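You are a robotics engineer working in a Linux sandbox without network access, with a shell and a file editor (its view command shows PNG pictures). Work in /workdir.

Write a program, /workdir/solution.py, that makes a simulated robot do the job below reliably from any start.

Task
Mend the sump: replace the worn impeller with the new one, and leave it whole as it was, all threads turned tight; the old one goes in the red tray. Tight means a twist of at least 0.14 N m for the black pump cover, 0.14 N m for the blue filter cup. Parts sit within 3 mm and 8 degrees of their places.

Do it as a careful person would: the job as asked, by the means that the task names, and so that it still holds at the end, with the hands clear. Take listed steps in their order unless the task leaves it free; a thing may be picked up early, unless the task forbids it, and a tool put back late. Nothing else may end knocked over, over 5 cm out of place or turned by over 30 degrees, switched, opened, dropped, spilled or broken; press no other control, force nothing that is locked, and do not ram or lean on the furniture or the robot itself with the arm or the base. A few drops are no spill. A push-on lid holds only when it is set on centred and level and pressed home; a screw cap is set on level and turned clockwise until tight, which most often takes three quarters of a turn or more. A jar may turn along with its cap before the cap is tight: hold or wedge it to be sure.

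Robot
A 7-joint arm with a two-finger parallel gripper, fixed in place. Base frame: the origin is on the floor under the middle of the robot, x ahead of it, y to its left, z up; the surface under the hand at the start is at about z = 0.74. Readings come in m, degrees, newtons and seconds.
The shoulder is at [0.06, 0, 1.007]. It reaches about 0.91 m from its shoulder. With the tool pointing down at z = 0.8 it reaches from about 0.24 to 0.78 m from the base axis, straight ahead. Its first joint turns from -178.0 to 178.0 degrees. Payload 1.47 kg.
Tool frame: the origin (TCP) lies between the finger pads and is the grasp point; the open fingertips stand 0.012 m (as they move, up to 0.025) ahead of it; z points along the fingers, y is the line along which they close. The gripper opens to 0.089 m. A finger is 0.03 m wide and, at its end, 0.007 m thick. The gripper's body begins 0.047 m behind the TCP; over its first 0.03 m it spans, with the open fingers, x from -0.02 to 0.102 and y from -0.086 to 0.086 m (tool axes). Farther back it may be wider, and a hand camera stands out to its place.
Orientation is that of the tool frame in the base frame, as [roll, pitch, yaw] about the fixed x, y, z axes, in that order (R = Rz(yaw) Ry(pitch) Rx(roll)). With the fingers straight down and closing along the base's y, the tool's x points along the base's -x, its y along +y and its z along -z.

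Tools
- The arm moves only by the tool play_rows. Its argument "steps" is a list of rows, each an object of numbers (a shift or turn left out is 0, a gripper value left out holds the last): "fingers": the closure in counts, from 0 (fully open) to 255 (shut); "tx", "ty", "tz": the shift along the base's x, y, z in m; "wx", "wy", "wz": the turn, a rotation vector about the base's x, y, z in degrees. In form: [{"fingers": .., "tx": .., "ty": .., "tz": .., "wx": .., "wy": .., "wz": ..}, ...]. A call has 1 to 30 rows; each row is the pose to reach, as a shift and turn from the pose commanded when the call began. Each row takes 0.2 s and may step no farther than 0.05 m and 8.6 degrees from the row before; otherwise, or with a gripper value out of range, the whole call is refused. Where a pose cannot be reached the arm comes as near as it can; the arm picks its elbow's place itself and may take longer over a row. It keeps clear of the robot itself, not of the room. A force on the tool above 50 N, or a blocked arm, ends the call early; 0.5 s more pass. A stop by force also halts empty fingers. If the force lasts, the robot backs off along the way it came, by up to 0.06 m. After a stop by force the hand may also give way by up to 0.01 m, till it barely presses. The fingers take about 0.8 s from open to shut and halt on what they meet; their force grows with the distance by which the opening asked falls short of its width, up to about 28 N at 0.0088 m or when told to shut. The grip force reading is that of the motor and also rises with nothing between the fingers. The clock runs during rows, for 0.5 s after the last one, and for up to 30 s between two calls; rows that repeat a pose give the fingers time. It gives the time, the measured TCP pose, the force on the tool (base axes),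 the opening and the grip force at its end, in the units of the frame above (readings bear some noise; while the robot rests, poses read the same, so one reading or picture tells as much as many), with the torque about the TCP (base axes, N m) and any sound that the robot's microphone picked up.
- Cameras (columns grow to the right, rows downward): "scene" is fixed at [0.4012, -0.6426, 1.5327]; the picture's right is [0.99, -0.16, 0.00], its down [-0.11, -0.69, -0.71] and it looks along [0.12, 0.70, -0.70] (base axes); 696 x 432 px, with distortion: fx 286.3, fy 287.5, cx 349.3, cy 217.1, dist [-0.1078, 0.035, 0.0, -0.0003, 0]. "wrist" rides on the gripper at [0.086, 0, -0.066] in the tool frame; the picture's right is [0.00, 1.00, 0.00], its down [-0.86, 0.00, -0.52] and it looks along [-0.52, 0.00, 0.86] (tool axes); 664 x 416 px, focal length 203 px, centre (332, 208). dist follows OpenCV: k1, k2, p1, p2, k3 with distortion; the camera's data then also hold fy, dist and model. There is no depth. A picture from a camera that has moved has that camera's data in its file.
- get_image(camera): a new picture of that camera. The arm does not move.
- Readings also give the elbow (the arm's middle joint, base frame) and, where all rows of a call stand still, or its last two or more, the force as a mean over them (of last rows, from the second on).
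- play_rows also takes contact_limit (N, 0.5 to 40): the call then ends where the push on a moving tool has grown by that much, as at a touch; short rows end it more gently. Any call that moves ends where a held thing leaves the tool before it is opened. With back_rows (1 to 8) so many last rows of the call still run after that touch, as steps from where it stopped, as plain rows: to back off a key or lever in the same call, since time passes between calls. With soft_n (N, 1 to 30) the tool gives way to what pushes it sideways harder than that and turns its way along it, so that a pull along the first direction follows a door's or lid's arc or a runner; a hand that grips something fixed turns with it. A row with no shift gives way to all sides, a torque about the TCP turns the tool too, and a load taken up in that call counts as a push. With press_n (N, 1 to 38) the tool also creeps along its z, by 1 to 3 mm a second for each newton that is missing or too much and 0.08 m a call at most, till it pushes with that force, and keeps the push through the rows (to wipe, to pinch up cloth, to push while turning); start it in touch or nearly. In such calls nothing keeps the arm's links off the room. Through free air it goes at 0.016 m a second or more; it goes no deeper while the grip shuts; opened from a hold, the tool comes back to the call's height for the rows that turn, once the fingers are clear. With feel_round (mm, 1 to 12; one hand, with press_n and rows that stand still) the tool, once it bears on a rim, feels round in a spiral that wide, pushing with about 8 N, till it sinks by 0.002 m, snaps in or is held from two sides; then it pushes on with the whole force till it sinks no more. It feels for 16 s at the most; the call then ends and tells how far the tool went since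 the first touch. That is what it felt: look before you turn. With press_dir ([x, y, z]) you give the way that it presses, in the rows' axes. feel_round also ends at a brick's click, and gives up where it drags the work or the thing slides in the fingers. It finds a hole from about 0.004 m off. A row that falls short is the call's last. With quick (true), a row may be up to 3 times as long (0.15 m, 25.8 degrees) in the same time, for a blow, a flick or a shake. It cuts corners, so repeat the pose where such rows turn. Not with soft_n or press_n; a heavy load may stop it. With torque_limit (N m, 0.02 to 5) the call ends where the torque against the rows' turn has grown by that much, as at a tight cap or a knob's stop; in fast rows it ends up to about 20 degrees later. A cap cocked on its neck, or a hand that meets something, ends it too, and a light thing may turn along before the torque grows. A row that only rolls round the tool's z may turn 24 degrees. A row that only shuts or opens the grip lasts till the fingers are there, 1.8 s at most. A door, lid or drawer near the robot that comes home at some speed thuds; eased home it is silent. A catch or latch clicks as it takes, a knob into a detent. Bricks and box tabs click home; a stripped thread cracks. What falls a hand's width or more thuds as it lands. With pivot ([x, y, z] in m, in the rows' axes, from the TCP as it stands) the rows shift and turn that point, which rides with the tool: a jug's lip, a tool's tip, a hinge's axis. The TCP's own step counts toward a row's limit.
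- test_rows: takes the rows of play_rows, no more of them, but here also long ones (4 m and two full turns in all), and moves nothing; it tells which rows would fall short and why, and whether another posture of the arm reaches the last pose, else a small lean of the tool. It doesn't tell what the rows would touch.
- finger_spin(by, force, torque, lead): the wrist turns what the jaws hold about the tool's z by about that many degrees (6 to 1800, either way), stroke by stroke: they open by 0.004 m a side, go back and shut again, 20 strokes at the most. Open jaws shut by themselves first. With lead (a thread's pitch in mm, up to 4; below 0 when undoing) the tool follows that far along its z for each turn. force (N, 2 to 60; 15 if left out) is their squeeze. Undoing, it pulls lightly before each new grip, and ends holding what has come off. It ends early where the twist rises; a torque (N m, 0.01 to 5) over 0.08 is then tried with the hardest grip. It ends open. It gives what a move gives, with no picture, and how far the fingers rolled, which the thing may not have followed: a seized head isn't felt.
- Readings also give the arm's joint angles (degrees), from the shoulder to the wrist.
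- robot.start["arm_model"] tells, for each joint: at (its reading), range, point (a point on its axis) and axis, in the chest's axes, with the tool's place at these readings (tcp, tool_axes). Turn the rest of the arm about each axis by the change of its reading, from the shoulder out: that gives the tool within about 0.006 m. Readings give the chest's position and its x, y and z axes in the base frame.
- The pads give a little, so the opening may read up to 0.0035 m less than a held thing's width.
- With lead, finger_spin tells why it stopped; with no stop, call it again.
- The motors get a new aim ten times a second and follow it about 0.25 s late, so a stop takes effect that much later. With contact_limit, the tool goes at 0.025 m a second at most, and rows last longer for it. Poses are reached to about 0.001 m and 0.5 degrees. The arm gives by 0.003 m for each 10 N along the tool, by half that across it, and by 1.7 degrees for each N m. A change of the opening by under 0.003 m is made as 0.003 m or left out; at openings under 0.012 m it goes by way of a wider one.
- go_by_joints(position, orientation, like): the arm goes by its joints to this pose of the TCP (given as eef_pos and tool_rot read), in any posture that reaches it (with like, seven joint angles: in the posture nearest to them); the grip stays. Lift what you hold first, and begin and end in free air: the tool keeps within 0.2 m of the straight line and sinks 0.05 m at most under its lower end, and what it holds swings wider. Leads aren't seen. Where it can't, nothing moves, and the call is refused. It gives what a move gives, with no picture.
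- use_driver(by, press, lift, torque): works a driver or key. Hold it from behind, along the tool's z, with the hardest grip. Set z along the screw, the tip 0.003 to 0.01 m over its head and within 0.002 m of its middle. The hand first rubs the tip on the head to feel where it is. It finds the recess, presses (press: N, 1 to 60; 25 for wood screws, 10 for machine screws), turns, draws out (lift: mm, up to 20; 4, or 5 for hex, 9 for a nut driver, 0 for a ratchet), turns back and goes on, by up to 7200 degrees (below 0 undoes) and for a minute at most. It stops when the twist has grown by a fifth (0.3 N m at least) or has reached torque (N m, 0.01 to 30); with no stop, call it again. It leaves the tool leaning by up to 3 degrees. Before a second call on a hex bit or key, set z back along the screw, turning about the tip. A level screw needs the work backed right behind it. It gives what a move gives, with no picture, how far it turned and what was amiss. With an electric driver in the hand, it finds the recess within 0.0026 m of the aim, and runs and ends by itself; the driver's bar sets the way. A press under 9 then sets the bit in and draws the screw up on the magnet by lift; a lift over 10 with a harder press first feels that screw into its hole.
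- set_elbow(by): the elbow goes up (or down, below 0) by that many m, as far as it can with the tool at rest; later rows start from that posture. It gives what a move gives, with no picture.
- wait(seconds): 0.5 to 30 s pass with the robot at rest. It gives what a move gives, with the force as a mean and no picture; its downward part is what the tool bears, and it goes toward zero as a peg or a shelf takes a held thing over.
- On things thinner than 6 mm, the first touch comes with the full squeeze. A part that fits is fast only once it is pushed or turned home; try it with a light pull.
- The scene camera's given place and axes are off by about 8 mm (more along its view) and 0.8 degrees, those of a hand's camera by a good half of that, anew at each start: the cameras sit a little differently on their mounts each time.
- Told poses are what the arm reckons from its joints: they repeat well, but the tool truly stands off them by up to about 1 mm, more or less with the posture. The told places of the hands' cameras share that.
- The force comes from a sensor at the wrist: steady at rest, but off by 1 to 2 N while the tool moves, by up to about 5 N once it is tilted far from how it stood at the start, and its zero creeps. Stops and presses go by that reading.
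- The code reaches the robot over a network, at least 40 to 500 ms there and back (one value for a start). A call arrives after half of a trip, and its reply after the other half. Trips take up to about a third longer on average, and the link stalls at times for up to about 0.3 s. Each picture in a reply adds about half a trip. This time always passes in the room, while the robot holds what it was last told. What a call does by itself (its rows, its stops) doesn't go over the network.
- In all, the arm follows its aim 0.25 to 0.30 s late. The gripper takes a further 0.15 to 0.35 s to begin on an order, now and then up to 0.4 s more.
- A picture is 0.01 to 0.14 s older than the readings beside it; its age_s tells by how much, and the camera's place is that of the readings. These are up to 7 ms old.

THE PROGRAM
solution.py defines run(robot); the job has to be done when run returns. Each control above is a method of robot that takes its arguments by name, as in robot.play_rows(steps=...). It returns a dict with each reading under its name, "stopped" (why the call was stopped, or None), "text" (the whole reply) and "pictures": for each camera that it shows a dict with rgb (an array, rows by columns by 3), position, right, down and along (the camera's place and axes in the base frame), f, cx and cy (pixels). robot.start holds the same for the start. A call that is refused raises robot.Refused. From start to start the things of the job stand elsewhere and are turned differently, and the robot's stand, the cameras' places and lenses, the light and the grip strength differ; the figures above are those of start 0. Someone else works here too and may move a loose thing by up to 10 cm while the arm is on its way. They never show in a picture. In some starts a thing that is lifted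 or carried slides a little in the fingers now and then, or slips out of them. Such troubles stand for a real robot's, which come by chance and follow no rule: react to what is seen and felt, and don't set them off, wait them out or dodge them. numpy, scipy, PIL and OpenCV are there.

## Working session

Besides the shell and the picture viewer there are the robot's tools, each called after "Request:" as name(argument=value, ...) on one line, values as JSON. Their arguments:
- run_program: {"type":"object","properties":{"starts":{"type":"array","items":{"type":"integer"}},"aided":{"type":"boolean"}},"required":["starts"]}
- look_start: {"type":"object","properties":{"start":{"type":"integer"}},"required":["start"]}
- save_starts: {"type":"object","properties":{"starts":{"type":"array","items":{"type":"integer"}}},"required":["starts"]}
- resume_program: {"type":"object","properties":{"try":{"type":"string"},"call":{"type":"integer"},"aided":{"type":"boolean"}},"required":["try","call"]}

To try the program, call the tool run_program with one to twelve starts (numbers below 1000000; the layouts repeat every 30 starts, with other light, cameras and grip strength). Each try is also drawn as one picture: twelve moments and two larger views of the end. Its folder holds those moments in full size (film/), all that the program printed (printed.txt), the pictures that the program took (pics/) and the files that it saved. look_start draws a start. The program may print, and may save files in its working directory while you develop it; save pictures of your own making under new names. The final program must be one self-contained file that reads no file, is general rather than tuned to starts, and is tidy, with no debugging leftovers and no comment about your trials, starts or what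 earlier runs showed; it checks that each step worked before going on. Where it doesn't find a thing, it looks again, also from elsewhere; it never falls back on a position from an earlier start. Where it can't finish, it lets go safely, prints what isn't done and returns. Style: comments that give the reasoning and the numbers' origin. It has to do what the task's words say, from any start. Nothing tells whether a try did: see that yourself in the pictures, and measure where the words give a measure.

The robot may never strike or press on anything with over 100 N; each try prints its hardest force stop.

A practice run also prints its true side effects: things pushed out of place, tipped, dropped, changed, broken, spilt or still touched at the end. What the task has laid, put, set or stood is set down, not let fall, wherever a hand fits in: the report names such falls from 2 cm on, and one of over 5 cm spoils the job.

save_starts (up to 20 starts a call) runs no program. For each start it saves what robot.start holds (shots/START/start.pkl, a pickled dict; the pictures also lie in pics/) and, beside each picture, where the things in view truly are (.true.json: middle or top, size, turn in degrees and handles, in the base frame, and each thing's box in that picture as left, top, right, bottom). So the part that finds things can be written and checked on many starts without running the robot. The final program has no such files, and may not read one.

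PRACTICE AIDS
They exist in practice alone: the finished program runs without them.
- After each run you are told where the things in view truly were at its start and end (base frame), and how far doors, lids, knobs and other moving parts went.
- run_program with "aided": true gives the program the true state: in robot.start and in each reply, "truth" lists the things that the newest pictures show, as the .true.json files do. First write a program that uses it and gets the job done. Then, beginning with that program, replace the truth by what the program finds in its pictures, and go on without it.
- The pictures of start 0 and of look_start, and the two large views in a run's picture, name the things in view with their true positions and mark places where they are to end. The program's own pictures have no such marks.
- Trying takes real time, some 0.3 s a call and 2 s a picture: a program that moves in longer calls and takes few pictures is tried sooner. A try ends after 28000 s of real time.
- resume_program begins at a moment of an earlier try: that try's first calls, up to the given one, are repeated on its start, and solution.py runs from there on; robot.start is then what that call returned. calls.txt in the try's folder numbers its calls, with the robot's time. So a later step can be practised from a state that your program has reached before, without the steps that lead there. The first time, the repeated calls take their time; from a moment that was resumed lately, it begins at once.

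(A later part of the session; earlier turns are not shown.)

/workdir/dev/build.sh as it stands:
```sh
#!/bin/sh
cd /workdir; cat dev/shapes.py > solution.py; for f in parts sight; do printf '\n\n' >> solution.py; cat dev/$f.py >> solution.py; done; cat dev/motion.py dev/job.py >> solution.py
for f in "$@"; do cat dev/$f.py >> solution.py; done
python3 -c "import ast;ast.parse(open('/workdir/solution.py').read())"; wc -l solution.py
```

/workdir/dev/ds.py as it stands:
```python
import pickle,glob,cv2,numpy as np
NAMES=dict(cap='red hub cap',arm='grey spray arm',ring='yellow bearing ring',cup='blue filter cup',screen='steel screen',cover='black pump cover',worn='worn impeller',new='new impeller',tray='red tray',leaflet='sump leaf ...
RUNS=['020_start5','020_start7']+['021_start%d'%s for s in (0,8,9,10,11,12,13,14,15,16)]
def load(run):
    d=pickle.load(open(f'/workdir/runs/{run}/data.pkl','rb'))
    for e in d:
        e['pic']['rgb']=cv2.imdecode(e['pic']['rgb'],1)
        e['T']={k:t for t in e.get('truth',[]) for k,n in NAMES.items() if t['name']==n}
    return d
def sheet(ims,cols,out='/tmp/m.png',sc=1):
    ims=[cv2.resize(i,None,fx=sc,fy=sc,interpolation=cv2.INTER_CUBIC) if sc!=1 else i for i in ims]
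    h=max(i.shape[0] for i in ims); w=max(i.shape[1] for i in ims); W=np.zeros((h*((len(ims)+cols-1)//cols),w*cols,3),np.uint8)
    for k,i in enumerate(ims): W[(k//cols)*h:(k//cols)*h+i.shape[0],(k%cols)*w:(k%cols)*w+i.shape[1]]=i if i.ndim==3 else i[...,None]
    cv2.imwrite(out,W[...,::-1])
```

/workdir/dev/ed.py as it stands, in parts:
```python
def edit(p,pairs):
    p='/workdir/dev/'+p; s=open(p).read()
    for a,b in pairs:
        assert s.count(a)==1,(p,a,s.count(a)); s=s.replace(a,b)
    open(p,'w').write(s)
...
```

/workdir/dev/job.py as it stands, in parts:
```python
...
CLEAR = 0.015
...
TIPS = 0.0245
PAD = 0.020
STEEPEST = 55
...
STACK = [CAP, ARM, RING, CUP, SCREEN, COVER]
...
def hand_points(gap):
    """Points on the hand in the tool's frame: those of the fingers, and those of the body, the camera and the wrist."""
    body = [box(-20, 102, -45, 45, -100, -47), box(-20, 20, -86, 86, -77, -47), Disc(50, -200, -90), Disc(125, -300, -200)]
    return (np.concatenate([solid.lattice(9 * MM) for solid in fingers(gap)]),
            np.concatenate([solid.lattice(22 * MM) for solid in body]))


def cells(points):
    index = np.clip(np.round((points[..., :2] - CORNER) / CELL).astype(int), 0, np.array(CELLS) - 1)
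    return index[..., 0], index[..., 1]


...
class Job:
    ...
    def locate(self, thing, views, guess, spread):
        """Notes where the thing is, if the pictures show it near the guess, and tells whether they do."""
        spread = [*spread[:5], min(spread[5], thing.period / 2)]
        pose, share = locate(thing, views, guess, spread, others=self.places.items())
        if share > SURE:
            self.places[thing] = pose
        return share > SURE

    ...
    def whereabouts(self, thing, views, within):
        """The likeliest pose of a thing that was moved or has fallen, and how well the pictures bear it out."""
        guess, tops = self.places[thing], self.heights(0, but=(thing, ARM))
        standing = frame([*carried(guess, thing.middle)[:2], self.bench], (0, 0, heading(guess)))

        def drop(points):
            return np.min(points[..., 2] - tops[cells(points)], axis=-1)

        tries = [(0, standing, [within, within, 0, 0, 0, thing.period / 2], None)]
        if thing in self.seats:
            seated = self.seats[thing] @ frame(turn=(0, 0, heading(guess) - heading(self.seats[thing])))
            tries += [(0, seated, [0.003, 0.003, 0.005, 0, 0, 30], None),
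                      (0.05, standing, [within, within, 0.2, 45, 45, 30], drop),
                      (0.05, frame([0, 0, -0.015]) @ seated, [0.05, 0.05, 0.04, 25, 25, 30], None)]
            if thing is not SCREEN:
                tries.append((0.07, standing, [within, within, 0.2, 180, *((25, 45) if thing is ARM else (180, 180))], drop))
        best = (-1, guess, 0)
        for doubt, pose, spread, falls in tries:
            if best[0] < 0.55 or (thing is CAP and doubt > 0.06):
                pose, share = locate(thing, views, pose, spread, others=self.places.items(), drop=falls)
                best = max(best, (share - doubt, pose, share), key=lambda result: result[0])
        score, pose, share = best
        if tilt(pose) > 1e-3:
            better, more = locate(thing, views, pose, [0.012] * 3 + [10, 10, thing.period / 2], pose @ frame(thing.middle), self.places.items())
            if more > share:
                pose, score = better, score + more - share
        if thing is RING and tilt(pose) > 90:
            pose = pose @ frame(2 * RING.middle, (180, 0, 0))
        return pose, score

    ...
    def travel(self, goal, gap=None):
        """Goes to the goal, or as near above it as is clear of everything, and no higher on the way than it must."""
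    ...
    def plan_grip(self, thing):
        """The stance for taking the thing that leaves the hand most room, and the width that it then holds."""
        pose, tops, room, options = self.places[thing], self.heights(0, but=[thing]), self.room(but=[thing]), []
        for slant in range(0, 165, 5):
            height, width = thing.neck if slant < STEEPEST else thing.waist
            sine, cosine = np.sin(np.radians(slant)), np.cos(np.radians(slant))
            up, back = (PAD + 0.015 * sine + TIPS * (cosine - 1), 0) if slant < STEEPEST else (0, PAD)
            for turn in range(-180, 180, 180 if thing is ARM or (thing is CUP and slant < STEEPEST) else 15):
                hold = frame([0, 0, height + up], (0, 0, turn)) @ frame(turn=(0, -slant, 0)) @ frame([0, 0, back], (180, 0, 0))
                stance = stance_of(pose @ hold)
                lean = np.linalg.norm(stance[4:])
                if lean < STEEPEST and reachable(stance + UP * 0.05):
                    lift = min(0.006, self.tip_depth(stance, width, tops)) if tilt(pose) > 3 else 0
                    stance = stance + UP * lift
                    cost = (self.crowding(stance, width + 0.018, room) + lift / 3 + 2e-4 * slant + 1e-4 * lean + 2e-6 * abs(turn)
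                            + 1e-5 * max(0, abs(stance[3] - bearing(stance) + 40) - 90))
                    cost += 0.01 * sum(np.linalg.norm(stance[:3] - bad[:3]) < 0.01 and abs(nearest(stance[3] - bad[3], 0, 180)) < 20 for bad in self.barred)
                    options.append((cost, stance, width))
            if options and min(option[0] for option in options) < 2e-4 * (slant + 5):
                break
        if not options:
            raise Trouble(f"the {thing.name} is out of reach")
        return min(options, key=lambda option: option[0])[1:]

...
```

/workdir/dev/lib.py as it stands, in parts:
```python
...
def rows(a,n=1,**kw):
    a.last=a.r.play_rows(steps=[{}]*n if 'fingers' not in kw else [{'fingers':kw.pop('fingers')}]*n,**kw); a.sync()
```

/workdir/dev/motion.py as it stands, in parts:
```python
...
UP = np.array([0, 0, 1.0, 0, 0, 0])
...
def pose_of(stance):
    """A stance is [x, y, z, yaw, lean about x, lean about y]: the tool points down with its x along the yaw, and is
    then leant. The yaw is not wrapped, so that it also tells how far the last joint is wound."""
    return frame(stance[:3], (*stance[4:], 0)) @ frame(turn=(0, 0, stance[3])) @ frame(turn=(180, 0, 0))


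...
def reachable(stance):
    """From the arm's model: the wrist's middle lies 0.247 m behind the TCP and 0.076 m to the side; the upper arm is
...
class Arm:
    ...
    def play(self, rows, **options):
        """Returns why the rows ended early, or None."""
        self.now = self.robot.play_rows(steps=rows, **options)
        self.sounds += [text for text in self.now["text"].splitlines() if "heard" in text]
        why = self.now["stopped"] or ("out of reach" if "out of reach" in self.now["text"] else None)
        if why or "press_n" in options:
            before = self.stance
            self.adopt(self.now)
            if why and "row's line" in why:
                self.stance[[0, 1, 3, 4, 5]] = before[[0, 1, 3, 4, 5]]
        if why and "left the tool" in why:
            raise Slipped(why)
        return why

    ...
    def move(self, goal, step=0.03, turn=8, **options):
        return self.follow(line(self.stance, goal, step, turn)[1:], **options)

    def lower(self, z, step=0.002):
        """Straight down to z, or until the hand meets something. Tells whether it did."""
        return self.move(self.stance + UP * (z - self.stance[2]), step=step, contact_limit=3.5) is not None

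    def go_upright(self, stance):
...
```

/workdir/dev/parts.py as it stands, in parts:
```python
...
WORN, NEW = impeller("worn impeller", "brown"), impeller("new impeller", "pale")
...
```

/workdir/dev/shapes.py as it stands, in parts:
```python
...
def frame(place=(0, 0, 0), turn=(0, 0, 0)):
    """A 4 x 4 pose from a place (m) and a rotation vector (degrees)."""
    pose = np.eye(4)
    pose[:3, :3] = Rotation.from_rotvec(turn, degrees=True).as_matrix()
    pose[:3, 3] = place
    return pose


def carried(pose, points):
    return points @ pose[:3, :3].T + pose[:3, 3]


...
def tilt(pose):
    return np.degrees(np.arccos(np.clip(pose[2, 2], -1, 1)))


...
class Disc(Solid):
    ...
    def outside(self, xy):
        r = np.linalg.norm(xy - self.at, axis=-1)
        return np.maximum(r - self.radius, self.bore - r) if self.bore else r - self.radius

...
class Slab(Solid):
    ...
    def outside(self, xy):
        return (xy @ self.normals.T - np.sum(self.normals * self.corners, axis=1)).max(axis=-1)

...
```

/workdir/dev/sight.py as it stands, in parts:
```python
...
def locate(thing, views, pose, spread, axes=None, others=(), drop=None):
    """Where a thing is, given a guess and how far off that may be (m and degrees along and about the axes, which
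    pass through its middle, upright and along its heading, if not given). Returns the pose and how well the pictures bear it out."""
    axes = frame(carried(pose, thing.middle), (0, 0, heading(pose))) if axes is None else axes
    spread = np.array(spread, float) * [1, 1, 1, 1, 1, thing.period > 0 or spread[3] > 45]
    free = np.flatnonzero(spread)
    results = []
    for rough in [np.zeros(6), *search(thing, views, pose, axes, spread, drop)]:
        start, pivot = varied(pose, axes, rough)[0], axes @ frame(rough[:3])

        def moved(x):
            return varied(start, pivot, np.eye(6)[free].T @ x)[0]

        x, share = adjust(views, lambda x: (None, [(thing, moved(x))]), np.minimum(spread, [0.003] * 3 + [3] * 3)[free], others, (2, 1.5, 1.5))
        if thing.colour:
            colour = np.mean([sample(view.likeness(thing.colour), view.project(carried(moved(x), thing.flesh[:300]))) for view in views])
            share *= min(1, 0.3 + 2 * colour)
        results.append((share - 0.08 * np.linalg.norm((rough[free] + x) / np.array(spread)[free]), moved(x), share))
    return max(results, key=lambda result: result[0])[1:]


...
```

```bash
cd /workdir; sed -n 301,610p dev/job.py; cat dev/harness.py dev/drops.py dev/ed.py dev/sum.sh
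```

```text
    def grip(self, thing):
        self.find(thing)
        self.astray.add(thing)
        stance, self.width = self.plan_grip(thing)
        hold = np.linalg.inv(self.places[thing]) @ pose_of(stance)
        top = carried(self.places[thing], thing.flesh)[:, 2].max()
        self.travel(stance + UP * max(0.03, top + TIPS + CLEAR - stance[2]), gap=self.width + 0.018)
        if not self.locate(thing, [self.look()], self.places[thing], [0.006, 0.006, 0, 0, 0, 4]):
            raise Trouble(f"the {thing.name} has moved")
        stance = stance_of(self.places[thing] @ hold, stance[3])
        self.arm.move(stance + UP * (self.arm.stance[2] - stance[2]))
        self.arm.lower(stance[2], step=0.004)
        if self.arm.stance[2] > stance[2] + 0.003:
            self.barred.append(stance)
            raise Trouble(f"the fingers met something on their way to the {thing.name}")
        self.arm.fingers(0)
        view = self.look()
        spread = [0.004, 0.004, 0, 0, 0, 4] if tilt(self.places[thing]) < 3 else [0.008, 0.008, 0.006, 12, 12, 12]
        if abs(self.arm.gap - self.width) > 0.004 or not self.locate(thing, [view], self.places[thing], spread):
            self.barred.append(stance)
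            self.arm.fingers(self.width + 0.018)
            raise Trouble(f"the fingers did not get the {thing.name}")
        pose = self.places.pop(thing)
        self.astray.discard(thing)
        self.held, self.in_hand, self.held_look = thing, np.linalg.inv(view.tool) @ pose, likeness_of(thing, view, pose)

    def held_pose(self):
        return pose_of(self.arm.stance) @ self.in_hand

    def check_hold(self):
        """Looks how the held thing sits in the fingers now. Tells whether that could be seen."""
        view = self.look()
        spread = [0.01, 0.001, 0.012, 1.5, 8, 10]
        pose, share = locate(self.held_look, [view], view.tool @ self.in_hand, spread, view.tool @ frame([0, 0, 0.018]))
        if share > SURE:
            self.in_hand = np.linalg.inv(view.tool) @ pose
        return share > SURE

    def let_go(self, pose=None):
        thing, self.held = self.held, None
        self.places[thing] = self.held_pose() if pose is None else pose
        self.arm.fingers(self.width + 0.018)

    def stance_for(self, pose):
        """The stance that gives the held thing this pose or one that looks the same, or stands it up as far as the hand can lean."""
        room, options = self.room(), []
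        slanted = tilt(self.in_hand) < 165
        for turn in range(0, 360, 15 if slanted and self.held is not ARM else self.held.period or 15):
            stance = stance_of(pose @ frame(turn=(0, 0, turn)) @ np.linalg.inv(self.in_hand))
            stance[4:] *= STEEPEST / max(STEEPEST, np.linalg.norm(stance[4:]))
            if reachable(stance):
                awry = abs(abs(stance[3] - bearing(stance)) - 90) * 3 if slanted else min(turn, 360 - turn)
                options.append((self.crowding(stance, self.width + 0.018, room) + 1e-5 * awry, stance))
        if not options:
            raise Trouble(f"the arm cannot bring the {self.held.name} there")
        return min(options, key=lambda option: option[0])[1]

    def set_down(self, z):
        """Lowers the held thing until what is under it, at about this height, bears it, and lets go."""
        points = np.r_[carried(self.in_hand, self.held.flesh), hand_points(self.width)[0]]
        level = self.arm.stance[2] - (carried(pose_of(self.arm.stance), points)[:, 2].min() - z)
        if not self.arm.lower(level - 0.012):
            raise Trouble(f"nothing bears the {self.held.name}")
        if self.arm.stance[2] > level + 0.015:
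            self.unknown[cells(carried(pose_of(self.arm.stance), points))] = True
            raise Trouble(f"something is in the way under the {self.held.name}")
        pose = self.held_pose()
        if tilt(pose) > 10:
            self.astray.add(self.held)
            self.let_go()
        else:
            self.let_go(frame([*pose[:2, 3], z], (0, 0, heading(pose))))

    def park(self):
        thing = self.held
        self.travel(self.stance_for(self.free_spot(thing, self.held_pose()[:3, 3])) + UP * 0.025)
        self.set_down(self.bench)
        self.find(thing)

    def pick(self, thing):
        """Takes a thing, standing upright, with the fingers pointing straight down. One that leans or lies, or that
        only a leaning hand reaches, is first stood on a free place."""
        for _ in range(5):
            self.grip(thing)
            if thing in THREADED and np.linalg.norm(self.held_pose()[:3, 3] - self.seats[thing][:3, 3]) < 0.006:
                self.unscrew()
            if np.linalg.norm(self.arm.stance[4:]) < 3 and tilt(self.held_pose()) < 3:
                return
            self.park()
        raise Trouble(f"the {thing.name} will not stand upright")

    # Threads

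    def wind(self, degrees, step=8, **options):
        """Turns the held thing anticlockwise (clockwise if below 0) along its thread, taking a new grip half a turn back
        whenever the wrist nears its limit. Returns how far it turned."""
        way, turned = np.sign(degrees), 0
        while way * (degrees - turned) > 0.1:
            start = self.arm.stance
            free = 135 - way * (start[3] - bearing(start))
            if free < min(30, abs(degrees - turned)):
                self.regrip(-180 * way)
                continue
            stroke = way * min(abs(degrees - turned), free)
            why = self.arm.move(start + [0, 0, PITCH * stroke / 360, stroke, 0, 0], turn=step, **options)
            turned += self.arm.stance[3] - start[3]
            if why:
                break
        return turned

    def regrip(self, turn):
        start = self.arm.stance
        self.arm.fingers(self.width + 0.014)
        self.arm.move(start + UP * 0.022)
        self.arm.move(self.arm.stance + [0, 0, 0, turn, 0, 0])
        self.arm.lower(start[2], step=0.004)
        if self.arm.stance[2] > start[2] + 0.002:
            raise Slipped("the fingers met something on their way to a new grip")
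        self.arm.fingers(0)
        self.in_hand = frame(turn=(0, 0, turn)) @ self.in_hand
        if abs(self.arm.gap - self.width) > 0.004:
            raise Slipped("the new grip missed")

    def comes_free(self):
        """Pulls by 5 mm: a part that is free comes along, one on its thread holds the yielding arm back."""
        start, z = self.arm.stance, self.arm.now["eef_pos"][2]
        self.arm.move(start + UP * 0.005)
        if self.arm.now["eef_pos"][2] - z > 0.003:
            return True
        self.arm.move(start)
        return False

    def unscrew(self):
        for degrees in (372, 60, 120, 240):
            if self.comes_free():
                break
            self.wind(degrees)
        else:
            self.let_go()
            raise Trouble("the thread does not come undone")

    def tighten(self, thing):
        self.grip(thing)
        if self.arm.stance[3] + 180 < bearing(self.arm.stance) + 135:
            self.regrip(180)
        self.arm.move(self.arm.stance - UP * 0.002)
        turned = self.wind(-310, torque_limit=0.3)
        twist = 0
        while twist < TIGHT and turned > -720:
            step = self.wind(-40, step=2, torque_limit=0.18)
            turned += step
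            for _ in range(30 if step > -39.5 or abs(self.arm.now["moment"][2]) > 0.12 else 0):
                self.arm.move(self.arm.stance - [0, 0, 0, 0.5, 0, 0])
                turned, twist = turned - 0.5, self.arm.now["moment"][2]
                if twist >= TIGHT:
                    break
        self.let_go(frame([*self.seats[thing][:3, 3]], (0, 0, heading(self.held_pose()))))
        print(f"{thing.name}: turned by {-turned:.0f} degrees to {twist:.2f} N m")
        if twist < TIGHT or turned > -270:
            raise Trouble(f"the {thing.name} did not draw up on its thread")

    # The steps of the job

    def take_off(self, thing):
        self.pick(thing)
        self.park()

    def discard(self, thing):
        self.find(TRAY)
        self.pick(thing)
        for _ in range(3):
            tray = self.places[TRAY]
            for lean in range(0, 50, 3):
                stance = np.r_[tray[:3, 3], bearing(tray[:3, 3]), frame(turn=(0, 0, bearing(tray[:3, 3])))[:2, :2] @ [0, -lean]]
                stance[:3] += tray[:3, 3] + [0, 0, 0.055] - carried(pose_of(stance) @ self.in_hand, thing.middle)
                if reachable(stance + UP * 0.02):
                    break
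            self.travel(stance)
            view = self.look()
            if not self.locate(TRAY, [view], tray, MOVED):
                self.find(TRAY)
            elif np.linalg.norm(self.places[TRAY][:2, 3] - tray[:2, 3]) < 0.005:
                break
        self.set_down(self.bench + 0.004)
        self.find(TRAY)
        self.find(thing)
        if np.abs(carried(np.linalg.inv(self.places[TRAY]), self.places[thing][:3, 3])[:2]).max() > 0.035:
            raise Trouble(f"the {thing.name} is not in the tray")

    def sinks_to(self, z, feel):
        """Lowers the held thing until its foot is at z, feeling round for the hole wherever it comes to bear on a rim."""
        slack = 0.0015 if self.held in THREADED else 0.004
        left = np.inf
        for _ in range(4):
            self.arm.lower(self.arm.stance[2] - (self.held_pose()[2, 3] - z) - 0.003)
            before, left = left, self.held_pose()[2, 3] - z
            if left < slack or left > before - 0.0015 or not feel:
                break
            self.arm.play([{"tz": 0.0}] * 5, press_n=8, feel_round=3)
        return left < 0.004

    def put_on(self, thing):
        seat = frame([0, 0, PITCH * (thing in THREADED)]) @ self.seats[thing]
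        self.pick(thing)
        first = self.stance_for(seat)
        seat = seat @ frame(turn=(0, 0, nearest(0, heading(pose_of(first) @ self.in_hand) - heading(seat), thing.period or 1)))
        way = np.sign(bearing(first) - first[3]) or 1
        keys = (0, 60, 120) if thing is NEW else (0,)
        for key, feel in [*[(key, False) for key in keys], *[(key, True) for key in keys[::-1] + keys]]:
            target = seat @ frame(turn=(0, 0, way * key))
            self.travel(stance_of(target @ np.linalg.inv(self.in_hand)) + UP * 0.02)
            if not self.check_hold():
                break
            stance = stance_of(target @ np.linalg.inv(self.in_hand), self.arm.stance[3])
            self.arm.move(stance + UP * (self.held_pose()[2, 3] - target[2, 3]))
            if self.sinks_to(target[2, 3], feel):
                self.let_go(target)
                self.check_seat(thing, target)
                if thing in THREADED:
                    self.tighten(thing)
                return
        self.park()
        raise Trouble(f"the {thing.name} did not go on")

    def check_seat(self, thing, seat):
        views = [self.look_over(seat[:3, 3], seat[2, 3] + thing.height + 0.06, turn) for turn in (0, 110)]
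        pose, share = locate(thing, views, seat, [0.004, 0.004, 0.012, 5, 5, 6], others=self.places.items())
        off = np.linalg.inv(seat) @ pose
        if share < SURE or np.linalg.norm(off[:3, 3]) > 0.003 or tilt(off) > 4:
            self.astray.add(thing)
            raise Trouble(f"the {thing.name} does not sit right")

    def touch_cap(self):
        """The height of the hub cap's top, felt with the shut fingertips."""
        cap = self.places[CAP][:3, 3]
        self.travel(np.r_[cap + [0, 0, CAP.height + TIPS + CLEAR], bearing(cap) - 70, 0, 0], gap=0)
        self.arm.fingers(0)
        if not self.arm.lower(cap[2] + CAP.height + TIPS - 0.015):
            raise Trouble("the hub cap is not under the fingers")
        return self.arm.now["eef_pos"][2] - TIPS

    def press_cap(self):
        def snapped():
            return any("snap" in sound for sound in self.arm.sounds)

        self.arm.sounds.clear()
        self.put_on(CAP)
        self.touch_cap()
        start = self.arm.stance
        while not snapped() and np.linalg.norm(self.arm.now["contact_force"]) < 42 and self.arm.stance[2] > start[2] - 0.04:
            if self.arm.move(self.arm.stance - UP * 0.003):
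                break
        self.arm.move(start + UP * 0.02)
        if not snapped() and self.touch_cap() > self.seats[CAP][2, 3] + CAP.height + 0.0005:
            raise Trouble("the hub cap did not snap home")

    def attempt(self, step, *things):
        for tries_left in range(5, -1, -1):
            try:
                self.empty_hand()
                return step(*things)
            except (Trouble, self.robot.Refused) as trouble:
                if isinstance(trouble, Slipped) and self.held:
                    print(f"The {self.held.name} left the fingers.")
                    self.astray.add(self.held)
                    self.let_go()
                else:
                    print(f"Trouble: {trouble}.")
                if not tries_left:
                    raise

    def empty_hand(self):
        if self.held:
            self.park()

    def steps(self):
        return [("finding the sump, the tray and the new impeller", self.survey),
                *[(f"taking off the {thing.name}", self.take_off, thing) for thing in STACK],
                ("laying the worn impeller in the red tray", self.discard, WORN),
                *[(f"fitting the {thing.name}", self.put_on, thing) for thing in (NEW, *STACK[:0:-1])],
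                ("fitting the red hub cap and pressing it home", self.press_cap)]

    def stand_clear(self):
        try:
            self.empty_hand()
        except (Trouble, self.robot.Refused):
            if self.held:
                self.arm.lower(self.bench)
                self.let_go()
        self.retreat()


def run(robot):
    job = Job(robot)
    steps = job.steps()
    try:
        while steps:
            job.attempt(*steps[0][1:])
            steps.pop(0)
        print("The sump is mended and whole; the worn impeller lies in the red tray.")
    except (Trouble, robot.Refused) as trouble:
        print(f"Giving up: {trouble}. Not done: " + "; ".join(step[0] for step in steps) + ".")
    job.stand_clear()


# ---------------- dev harness ----------------
import pickle, time, traceback
_NAMES={t.name:t for t in (CAP,ARM,RING,CUP,SCREEN,COVER,WORN,NEW,TRAY)}
_log=open('events.txt','w'); _jl=open('joints.txt','w'); np.set_printoptions(suppress=True,linewidth=200); _st=dict(n=0,t=0,truth={},data=[],job=None,drop=None)
def _say(*x): print(f"[{_st['n']} {_st['t']:.0f}]",*x,file=_log); _log.flush()
class _Spy:
    def __init__(s,r): s.r=r; s.start=r.start; s.Refused=r.Refused
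    def __getattr__(s,name):
        def call(**kw):
            rep=getattr(s.r,name)(**kw); _st['n']+=1; _st['t']=rep.get('t',_st['t'])
            for t in rep.get('truth',[]): _st['truth'][t['name']]=t
            if 'joint angles' in rep: print(_st['n'],name,rep['joint angles'],rep['eef_pos'],rep['tool_rot'],rep['contact_force'],rep['moment'],rep['finger_gap'],file=_jl,flush=True)
            if name=='get_image':
                j=_st['job']; pic=dict(rep['pictures']['wrist']); pic['rgb']=cv2.imencode('.png',pic['rgb'])[1]
                _st['data'].append(dict(call=_st['n'],pic=pic,truth=rep.get('truth',[]),gap=j.arm.gap,mount=j.mount,err=j.mount_error,wood=j.wood,bench=j.bench,places={t.name:p for t,p in j.places.items()},held=j.held and j.held.name))
            elif rep['stopped'] or 'heard' in rep['text'] or 'out of reach' in rep['text']:
                _say('   ',{k:v for k,v in kw.items() if k!='steps'},str(rep['stopped']).replace('stopped in ','').replace('the force on the tool changed by as much as was asked','touch')[:60],[l for l in rep['text'].splitlines() if 'heard' in l or 'out of reach' in l],rep['eef_pos'],rep['contact_force'])
            return rep
        return call
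_locate=locate
def locate(thing,views,pose,spread,axes=None,others=(),drop=None):
    t0=time.time(); p,q=_locate(thing,views,pose,spread,axes,others,drop); T=_st['truth'].get(thing.name); c=carried(p,thing.middle)
    _say('  loc',thing.name.split()[-1],len(views),'sp',spread[0],'q %.2f'%q,c.round(4).tolist(),'yaw %.1f tilt %.1f'%(heading(p),tilt(p)),'d',((c-carried(pose,thing.middle))*1e3).round(1).tolist(),'err %s y %s t %s'%(((c-T['centre'])*1e3).round(1).tolist(),T['yaw'],T['tilt']) if T else '','%.1fs'%(time.time()-t0))
    return p,q
def _wrap(name):
    f=getattr(Job,name)
    def g(self,*a,**k):
        _say('>',name,*[x.name for x in a if isinstance(x,Thing)])
        try: r=f(self,*a,**k)
        except Trouble as e: _say('!',name,e); raise
        if name in('sinks_to','comes_free','touch_cap','wind','plan_grip'): _say('<',name,np.round(np.hstack(r) if name=='plan_grip' else np.array(r,float),4),'left %.4f'%(self.held_pose()[2,3]-a[0]) if name=='sinks_to' else '')
        return r
    setattr(Job,name,g)
for _n in 'survey take_off discard put_on press_cap tighten sinks_to comes_free touch_cap wind plan_grip park check_seat'.split(): _wrap(_n)
_init=Job.__init__
def _i(self,r): _init(self,r); _st['job']=self
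Job.__init__=_i
_run=run
def run(robot):
    try: _run(_Spy(robot))
    finally:
        pickle.dump(_st['data'],open('data.pkl','wb')); j=_st['job']; cv2.imwrite('map.png',np.dstack([j.unknown*255,np.clip((j.heights(0)-j.bench)*3000,0,255),j.unknown*0]).astype(np.uint8))


# ---------------- forced drops (dev) ----------------
_D=dict(rng=None,done=set(),first=0)
_follow=Arm.follow
def _f(self,stances,gap=None,**o):
    j=_st['job']
    if _D['rng'] is None:
        _D['rng']=np.random.default_rng(int(j.robot.start['pictures']['wrist']['rgb'].sum())); _D['first']=_D['rng'].choice([0,0,2,3,5,5,6]); _say('first drop from',_D['first'])
    r=_D['rng']; caller=__import__('sys')._getframe(1).f_code.co_name
    if j.held and caller=='travel' and len(stances)>4 and tilt(j.in_hand)>170:
        back=bool(WORN in j.places and np.linalg.norm(j.places[WORN][:2,3]-j.places[TRAY][:2,3])<.06 and j.held is not WORN); key=(j.held.name,back)
        if key not in _D['done'] and (back or [*STACK,WORN,NEW].index(j.held)>=_D['first']):
            _D['done'].add(key); tops=j.heights(0); ok=[]
            for i,s in enumerate(stances):
                p=carried(pose_of(s)@j.in_hand,j.held.flesh); fall=np.min(p[:,2]-tops[cells(p)]); far=np.linalg.norm(p.mean(0)[:2]-j.places[BOWL][:2,3])
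                if fall<.055: ok.append((i,3 if far<.06 else 1 if far<.1 else .3 if far<.2 else 1.5,fall))
            if ok and r.random()<.7:
                w=np.array([k[1] for k in ok]); i,_,fall=ok[r.choice(len(ok),p=w/w.sum())]
                if i: _follow(self,stances[:i])
                _follow(self,[stances[i],stances[min(i+1,len(stances)-1)]],gap=j.width+.012)
                _say('! DROP',j.held.name,'fall %.3f'%fall,(j.held_pose()[:3,3]-j.places[BOWL][:3,3]).round(3)); raise Slipped('forced')
    return _follow(self,stances,gap,**o)
Arm.follow=_f
def edit(p,pairs):
    p='/workdir/dev/'+p; s=open(p).read()
    for a,b in pairs:
        assert s.count(a)==1,(p,a,s.count(a)); s=s.replace(a,b)
    open(p,'w').write(s)
def between(p,a,b,new):
    p='/workdir/dev/'+p; s=open(p).read(); i=s.index(a); j=s.index(b,i); open(p,'w').write(s[:i]+new+s[j:])
#!/bin/sh
# short digest of a batch: dev/sum.sh 025
for d in /workdir/runs/$1_*; do echo "== $(basename $d)"; grep -h " ! \|left the tool\|out of reach\|blocked\|thud\|crack" $d/events.txt | cut -c1-170 | head -${2:-8}; done
```

```bash
cd /workdir; cat dev/v.py dev/cases.py dev/t6.py; ls runs | tail -30
```

```text
import sys; sys.path.insert(0,'/workdir/dev')
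from ds import *
for f in ('shapes','parts','sight','motion','job'): exec(open(f'/workdir/dev/{f}.py').read())
np.set_printoptions(precision=3,suppress=True,linewidth=170)
PART=dict(cap=CAP,arm=ARM,ring=RING,cup=CUP,screen=SCREEN,cover=COVER,worn=WORN,new=NEW,tray=TRAY,bowl=BOWL)
BYNAME={t.name:t for t in PART.values()}
def view_of(e):
    v=View(e['pic'],e['mount'],e['gap'],wood_colour(e['pic']['rgb']) if e['wood'] is None else e['wood']); v.camera=v.told@e['err']; return v
def others_of(e): return [(BYNAME[n],p) for n,p in e['places'].items()]
def draw(v,things,sc=3,others=(),half=70,centre=None):
    im=cv2.resize(np.clip(v.rgb*1.15,0,255).astype(np.uint8),None,fx=sc,fy=sc,interpolation=cv2.INTER_CUBIC)
    for t,p in things:
        ed=v.visible(t,p,[*things,*others]); px=v.project(carried(p,ed[:,0]))
        for q in px: cv2.circle(im,tuple(np.round((q+.5)*sc-.5).astype(int).tolist()),1,(0,255,0),-1)
    c=v.project(carried(things[0][1],np.array([things[0][0].middle])))[0] if centre is None else v.project(np.array([centre]))[0]
    x,y=np.clip(np.round(c-half).astype(int),0,v.size-2*half)*sc
    return im[y:y+2*half*sc,x:x+2*half*sc]
exec(open('/workdir/dev/v.py').read())
import re,glob
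KEY={n:k for k,n in NAMES.items()}
def cases(prefix):
    """(run, key, the three views' entries) for every fall"""
    out=[]
    for run in sorted(glob.glob(f'/workdir/runs/{prefix}_*')):
        r=run.split('/')[-1]; d=load(r); calls=[int(m) for m in re.findall(r'\[(\d+) \d+\] (?:! DROP|    \{.*left the tool)',open(run+'/events.txt').read())]
        names=re.findall(r'The (.*) left the fingers',open(run+'/printed.txt').read())
        for c,n in zip(calls,names):
            es=[e for e in d if e['call']>c][KEY[n]=='worn':][:3]
            if len(es)==3: out.append((r,KEY[n],es))
    return out
def truth(es,k):
    return next((e['T'][k] for e in es if k in e['T']),None)
import os; os.environ['OPENBLAS_NUM_THREADS']='1'
exec(open('/workdir/dev/cases.py').read())
import time,sys
cv2.setNumThreads(1)
def job_of(e):
    j=Job.__new__(Job); j.bench=e['bench']; j.places=dict(others_of(e)); S=e['places']['sump']; j.seats={t:S@t.seat for t in (*STACK,WORN,NEW)}; return j
if __name__=='__main__':
  for i,(r,k,es) in enumerate(sum([cases(p) for p in sys.argv[2:]],[])):
    if i%2!=int(sys.argv[1]): continue
    t=truth(es,k); T=PART[k]; t0=time.time()
    if t is None: continue
    p,q=job_of(es[0]).whereabouts(T,[view_of(e) for e in es],.13); err=np.linalg.norm(carried(p,T.middle)-t['centre'])*1e3
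    print(i,r[-7:],k,'tilt',t['tilt'],'%.0f q %.2f err %.1f %.0fs'%(tilt(p),q,err,time.time()-t0),'' if err<4 and abs(tilt(p)-t['tilt'])<7 else '<<<<',flush=True)
021_start14
021_start15
021_start16
021_start8
021_start9
022_start2
023_start2
024_start2
025_start0
025_start1
025_start14
025_start17
025_start5
025_start7
025_start8
025_start9
026_start10
026_start11
026_start12
026_start3
026_start4
026_start6
026_start8
026_start9
027_start10
027_start12
027_start13
027_start3
027_start4
027_start6
```

```bash
cd /workdir; grep -h "row's line" runs/025_start0/calls.txt | head -3 | cut -c1-500; head -5 runs/025_start0/calls.txt | cut -c1-300; grep -rh "row's line" runs/0[01]* --include=*.txt | sed 's/[0-9.]\+/N/g' | cut -c1-420 | sort | uniq -c | sort -rn | head -5; grep -h "torque_limit" runs/025_start0/events.txt | head -4 | cut -c1-250
```

```text
1 2.4 s go_by_joints
2 4.6 s play_rows
3 5.2 s get_image
4 10.6 s play_rows
5 11.2 s get_image
      5     joint angles: [N, N, N, N, -N, N, N] | joints allow a turn about the tool's z of: [N, -N] | stopped in row N: the force on the tool changed by as much as was asked; the commanded pose now lies on the row's line, as far along as the tool got
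      3 cap N N t N p [N, -N, N] r [-N, N, -N] F [-N, -N, N] M [-N, -N, N] gap N ff N stop stopped in row N: the force on the tool changed by as much as was asked; the commanded pose now lies on the row's line, as far along as the tool got
      2 ring N N t N p [N, -N, N] r [-N, -N, -N] F [-N, N, N] M [N, -N, N] gap N ff N stop stopped in row N: the force on the tool changed by as much as was asked; the commanded pose now lies on the row's line, as far along as the tool got
      2 -N N N [ N -N  N]  t N p [N, -N, N] r [-N, N, -N] F [-N, N, N] M [-N, -N, N] gap N ff N stop stopped in row N: the force on the tool changed by as much as was asked; the commanded pose now lies on the row's line, as far along as the tool got
      2     joint angles: [-N, N, N, N, -N, N, N] | joints allow a turn about the tool's z of: [N, -N] | stopped in row N: the force on the tool changed by as much as was asked; the commanded pose now lies on the row's line, as far along as the tool got
[324 720]     {'torque_limit': 0.18} row 20: the torque grew by the amount asked; the commanded p [] [0.584, -0.2605, 0.8442] [-0.7, 0.5, 0.5]
```

```bash
cd /workdir; cat > /tmp/e.py <<'EOF'
exec(open('/workdir/dev/ed.py').read())
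edit('motion.py',[
("""            if why and "row's line" in why:
                self.stance[[0, 1, 3, 4, 5]] = before[[0, 1, 3, 4, 5]]
""","""            if why and "row's line" in why:
                way = np.array([rows[-1].get(axis, 0.0) for axis in ("tx", "ty", "tz")] + [0, 0, 0])
                self.stance = before + way * (way @ (self.stance - before)) / (way @ way + 1e-12)
"""),
("""    def lower(self, z, step=0.002):
        \"\"\"Straight down to z, or until the hand meets something. Tells whether it did.\"\"\"
        return self.move(self.stance + UP * (z - self.stance[2]), step=step, contact_limit=3.5) is not None
""","""    def feel_to(self, goal, step=0.004):
        \"\"\"Straight to the goal, or until the hand meets something. Tells whether it did.\"\"\"
        return self.move(goal, step=step, contact_limit=3.5) is not None

    def lower(self, z, step=0.002):
        return self.feel_to(self.stance + UP * (z - self.stance[2]), step)
"""),
])
edit('sight.py',[
("""    spread = np.array(spread, float) * [1, 1, 1, 1, 1, thing.period > 0 or spread[3] > 45]
""","""    turn_shows = thing.period > 0 or spread[3] > 45 or 30 < tilt(np.linalg.inv(axes) @ pose) < 150
    spread = np.array(spread, float) * [1, 1, 1, 1, 1, turn_shows]
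"""),
])
edit('job.py',[
("spread = [*spread[:5], min(spread[5], thing.period / 2)]","spread = [*spread[:5], min(spread[5], thing.period / 2 or 180)]"),
("""        best = (-1, guess, 0)
""","""        if tilt(guess) > 3:
            tries.insert(0, (0.05, guess, [0.015, 0.015, 0.01, 8, 8, 15], None))
        best = (-1, guess, 0)
"""),
("""                if lean < STEEPEST and reachable(stance + UP * 0.05):
""","""                if lean < STEEPEST and reachable(stance + UP * 0.05) and not (slant >= STEEPEST and fouls(thing, hold, width + 0.018)):
"""),
("""def cells(points):""","""def fouls(thing, hold, gap):
    \"\"\"Whether the hand, at this pose in the thing's own frame, would be in the thing's way.\"\"\"
    points = carried(hold, np.concatenate(hand_points(gap)))
    return any(np.any((solid.outside(points[:, :2]) < 0) & (points[:, 2] > solid.low) & (points[:, 2] < solid.high)) for solid in thing.solids)


def backed_off(stance, rise):
    \"\"\"The stance drawn back along the tool until it is so much higher.\"\"\"
    along = pose_of(stance)[:3, 2]
    return stance + np.r_[along * rise / along[2], 0, 0, 0]


def cells(points):"""),
("self.travel(stance + UP * max(0.03, top + TIPS + CLEAR - stance[2]), gap=self.width + 0.018)","self.travel(backed_off(stance, max(0.03, top + TIPS + CLEAR - stance[2])), gap=self.width + 0.018)"),
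("""        self.arm.move(stance + UP * (self.arm.stance[2] - stance[2]))
        self.arm.lower(stance[2], step=0.004)
""","""        self.arm.move(backed_off(stance, self.arm.stance[2] - stance[2]))
        self.arm.feel_to(stance)
"""),
])
EOF
python3 /tmp/e.py; sh dev/build.sh harness; cat > /tmp/t.py <<'EOF'
exec(open('/workdir/dev/v.py').read())
for T in (*STACK,WORN):
    out=[]
    for slant in range(0,165,5):
        height,width=T.neck if slant<STEEPEST else T.waist
        sine, cosine = np.sin(np.radians(slant)), np.cos(np.radians(slant))
        up, back = (PAD + 0.015 * sine + TIPS * (cosine - 1), 0) if slant < STEEPEST else (0, PAD)
        n=sum(fouls(T,frame([0, 0, height + up], (0, 0, turn)) @ frame(turn=(0, -slant, 0)) @ frame([0, 0, back], (180, 0, 0)),width+.018) for turn in (0,180))
        if n: out.append(slant)
    print(T.name,out)
EOF
python3 /tmp/t.py
```

```text
1210 solution.py
red hub cap []
grey spray arm [70, 75, 80, 85, 90, 95, 100, 105, 110, 115, 120, 125, 130, 135, 140, 145]
yellow bearing ring []
blue filter cup []
steel screen [55, 60, 65, 70, 75, 80, 85, 90, 95, 100, 105, 110, 115, 120, 125, 130, 135, 140, 145, 150, 155, 160]
black pump cover [100, 105, 110, 115, 120, 125, 130, 135, 140, 145, 150, 155, 160]
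worn impeller []
```

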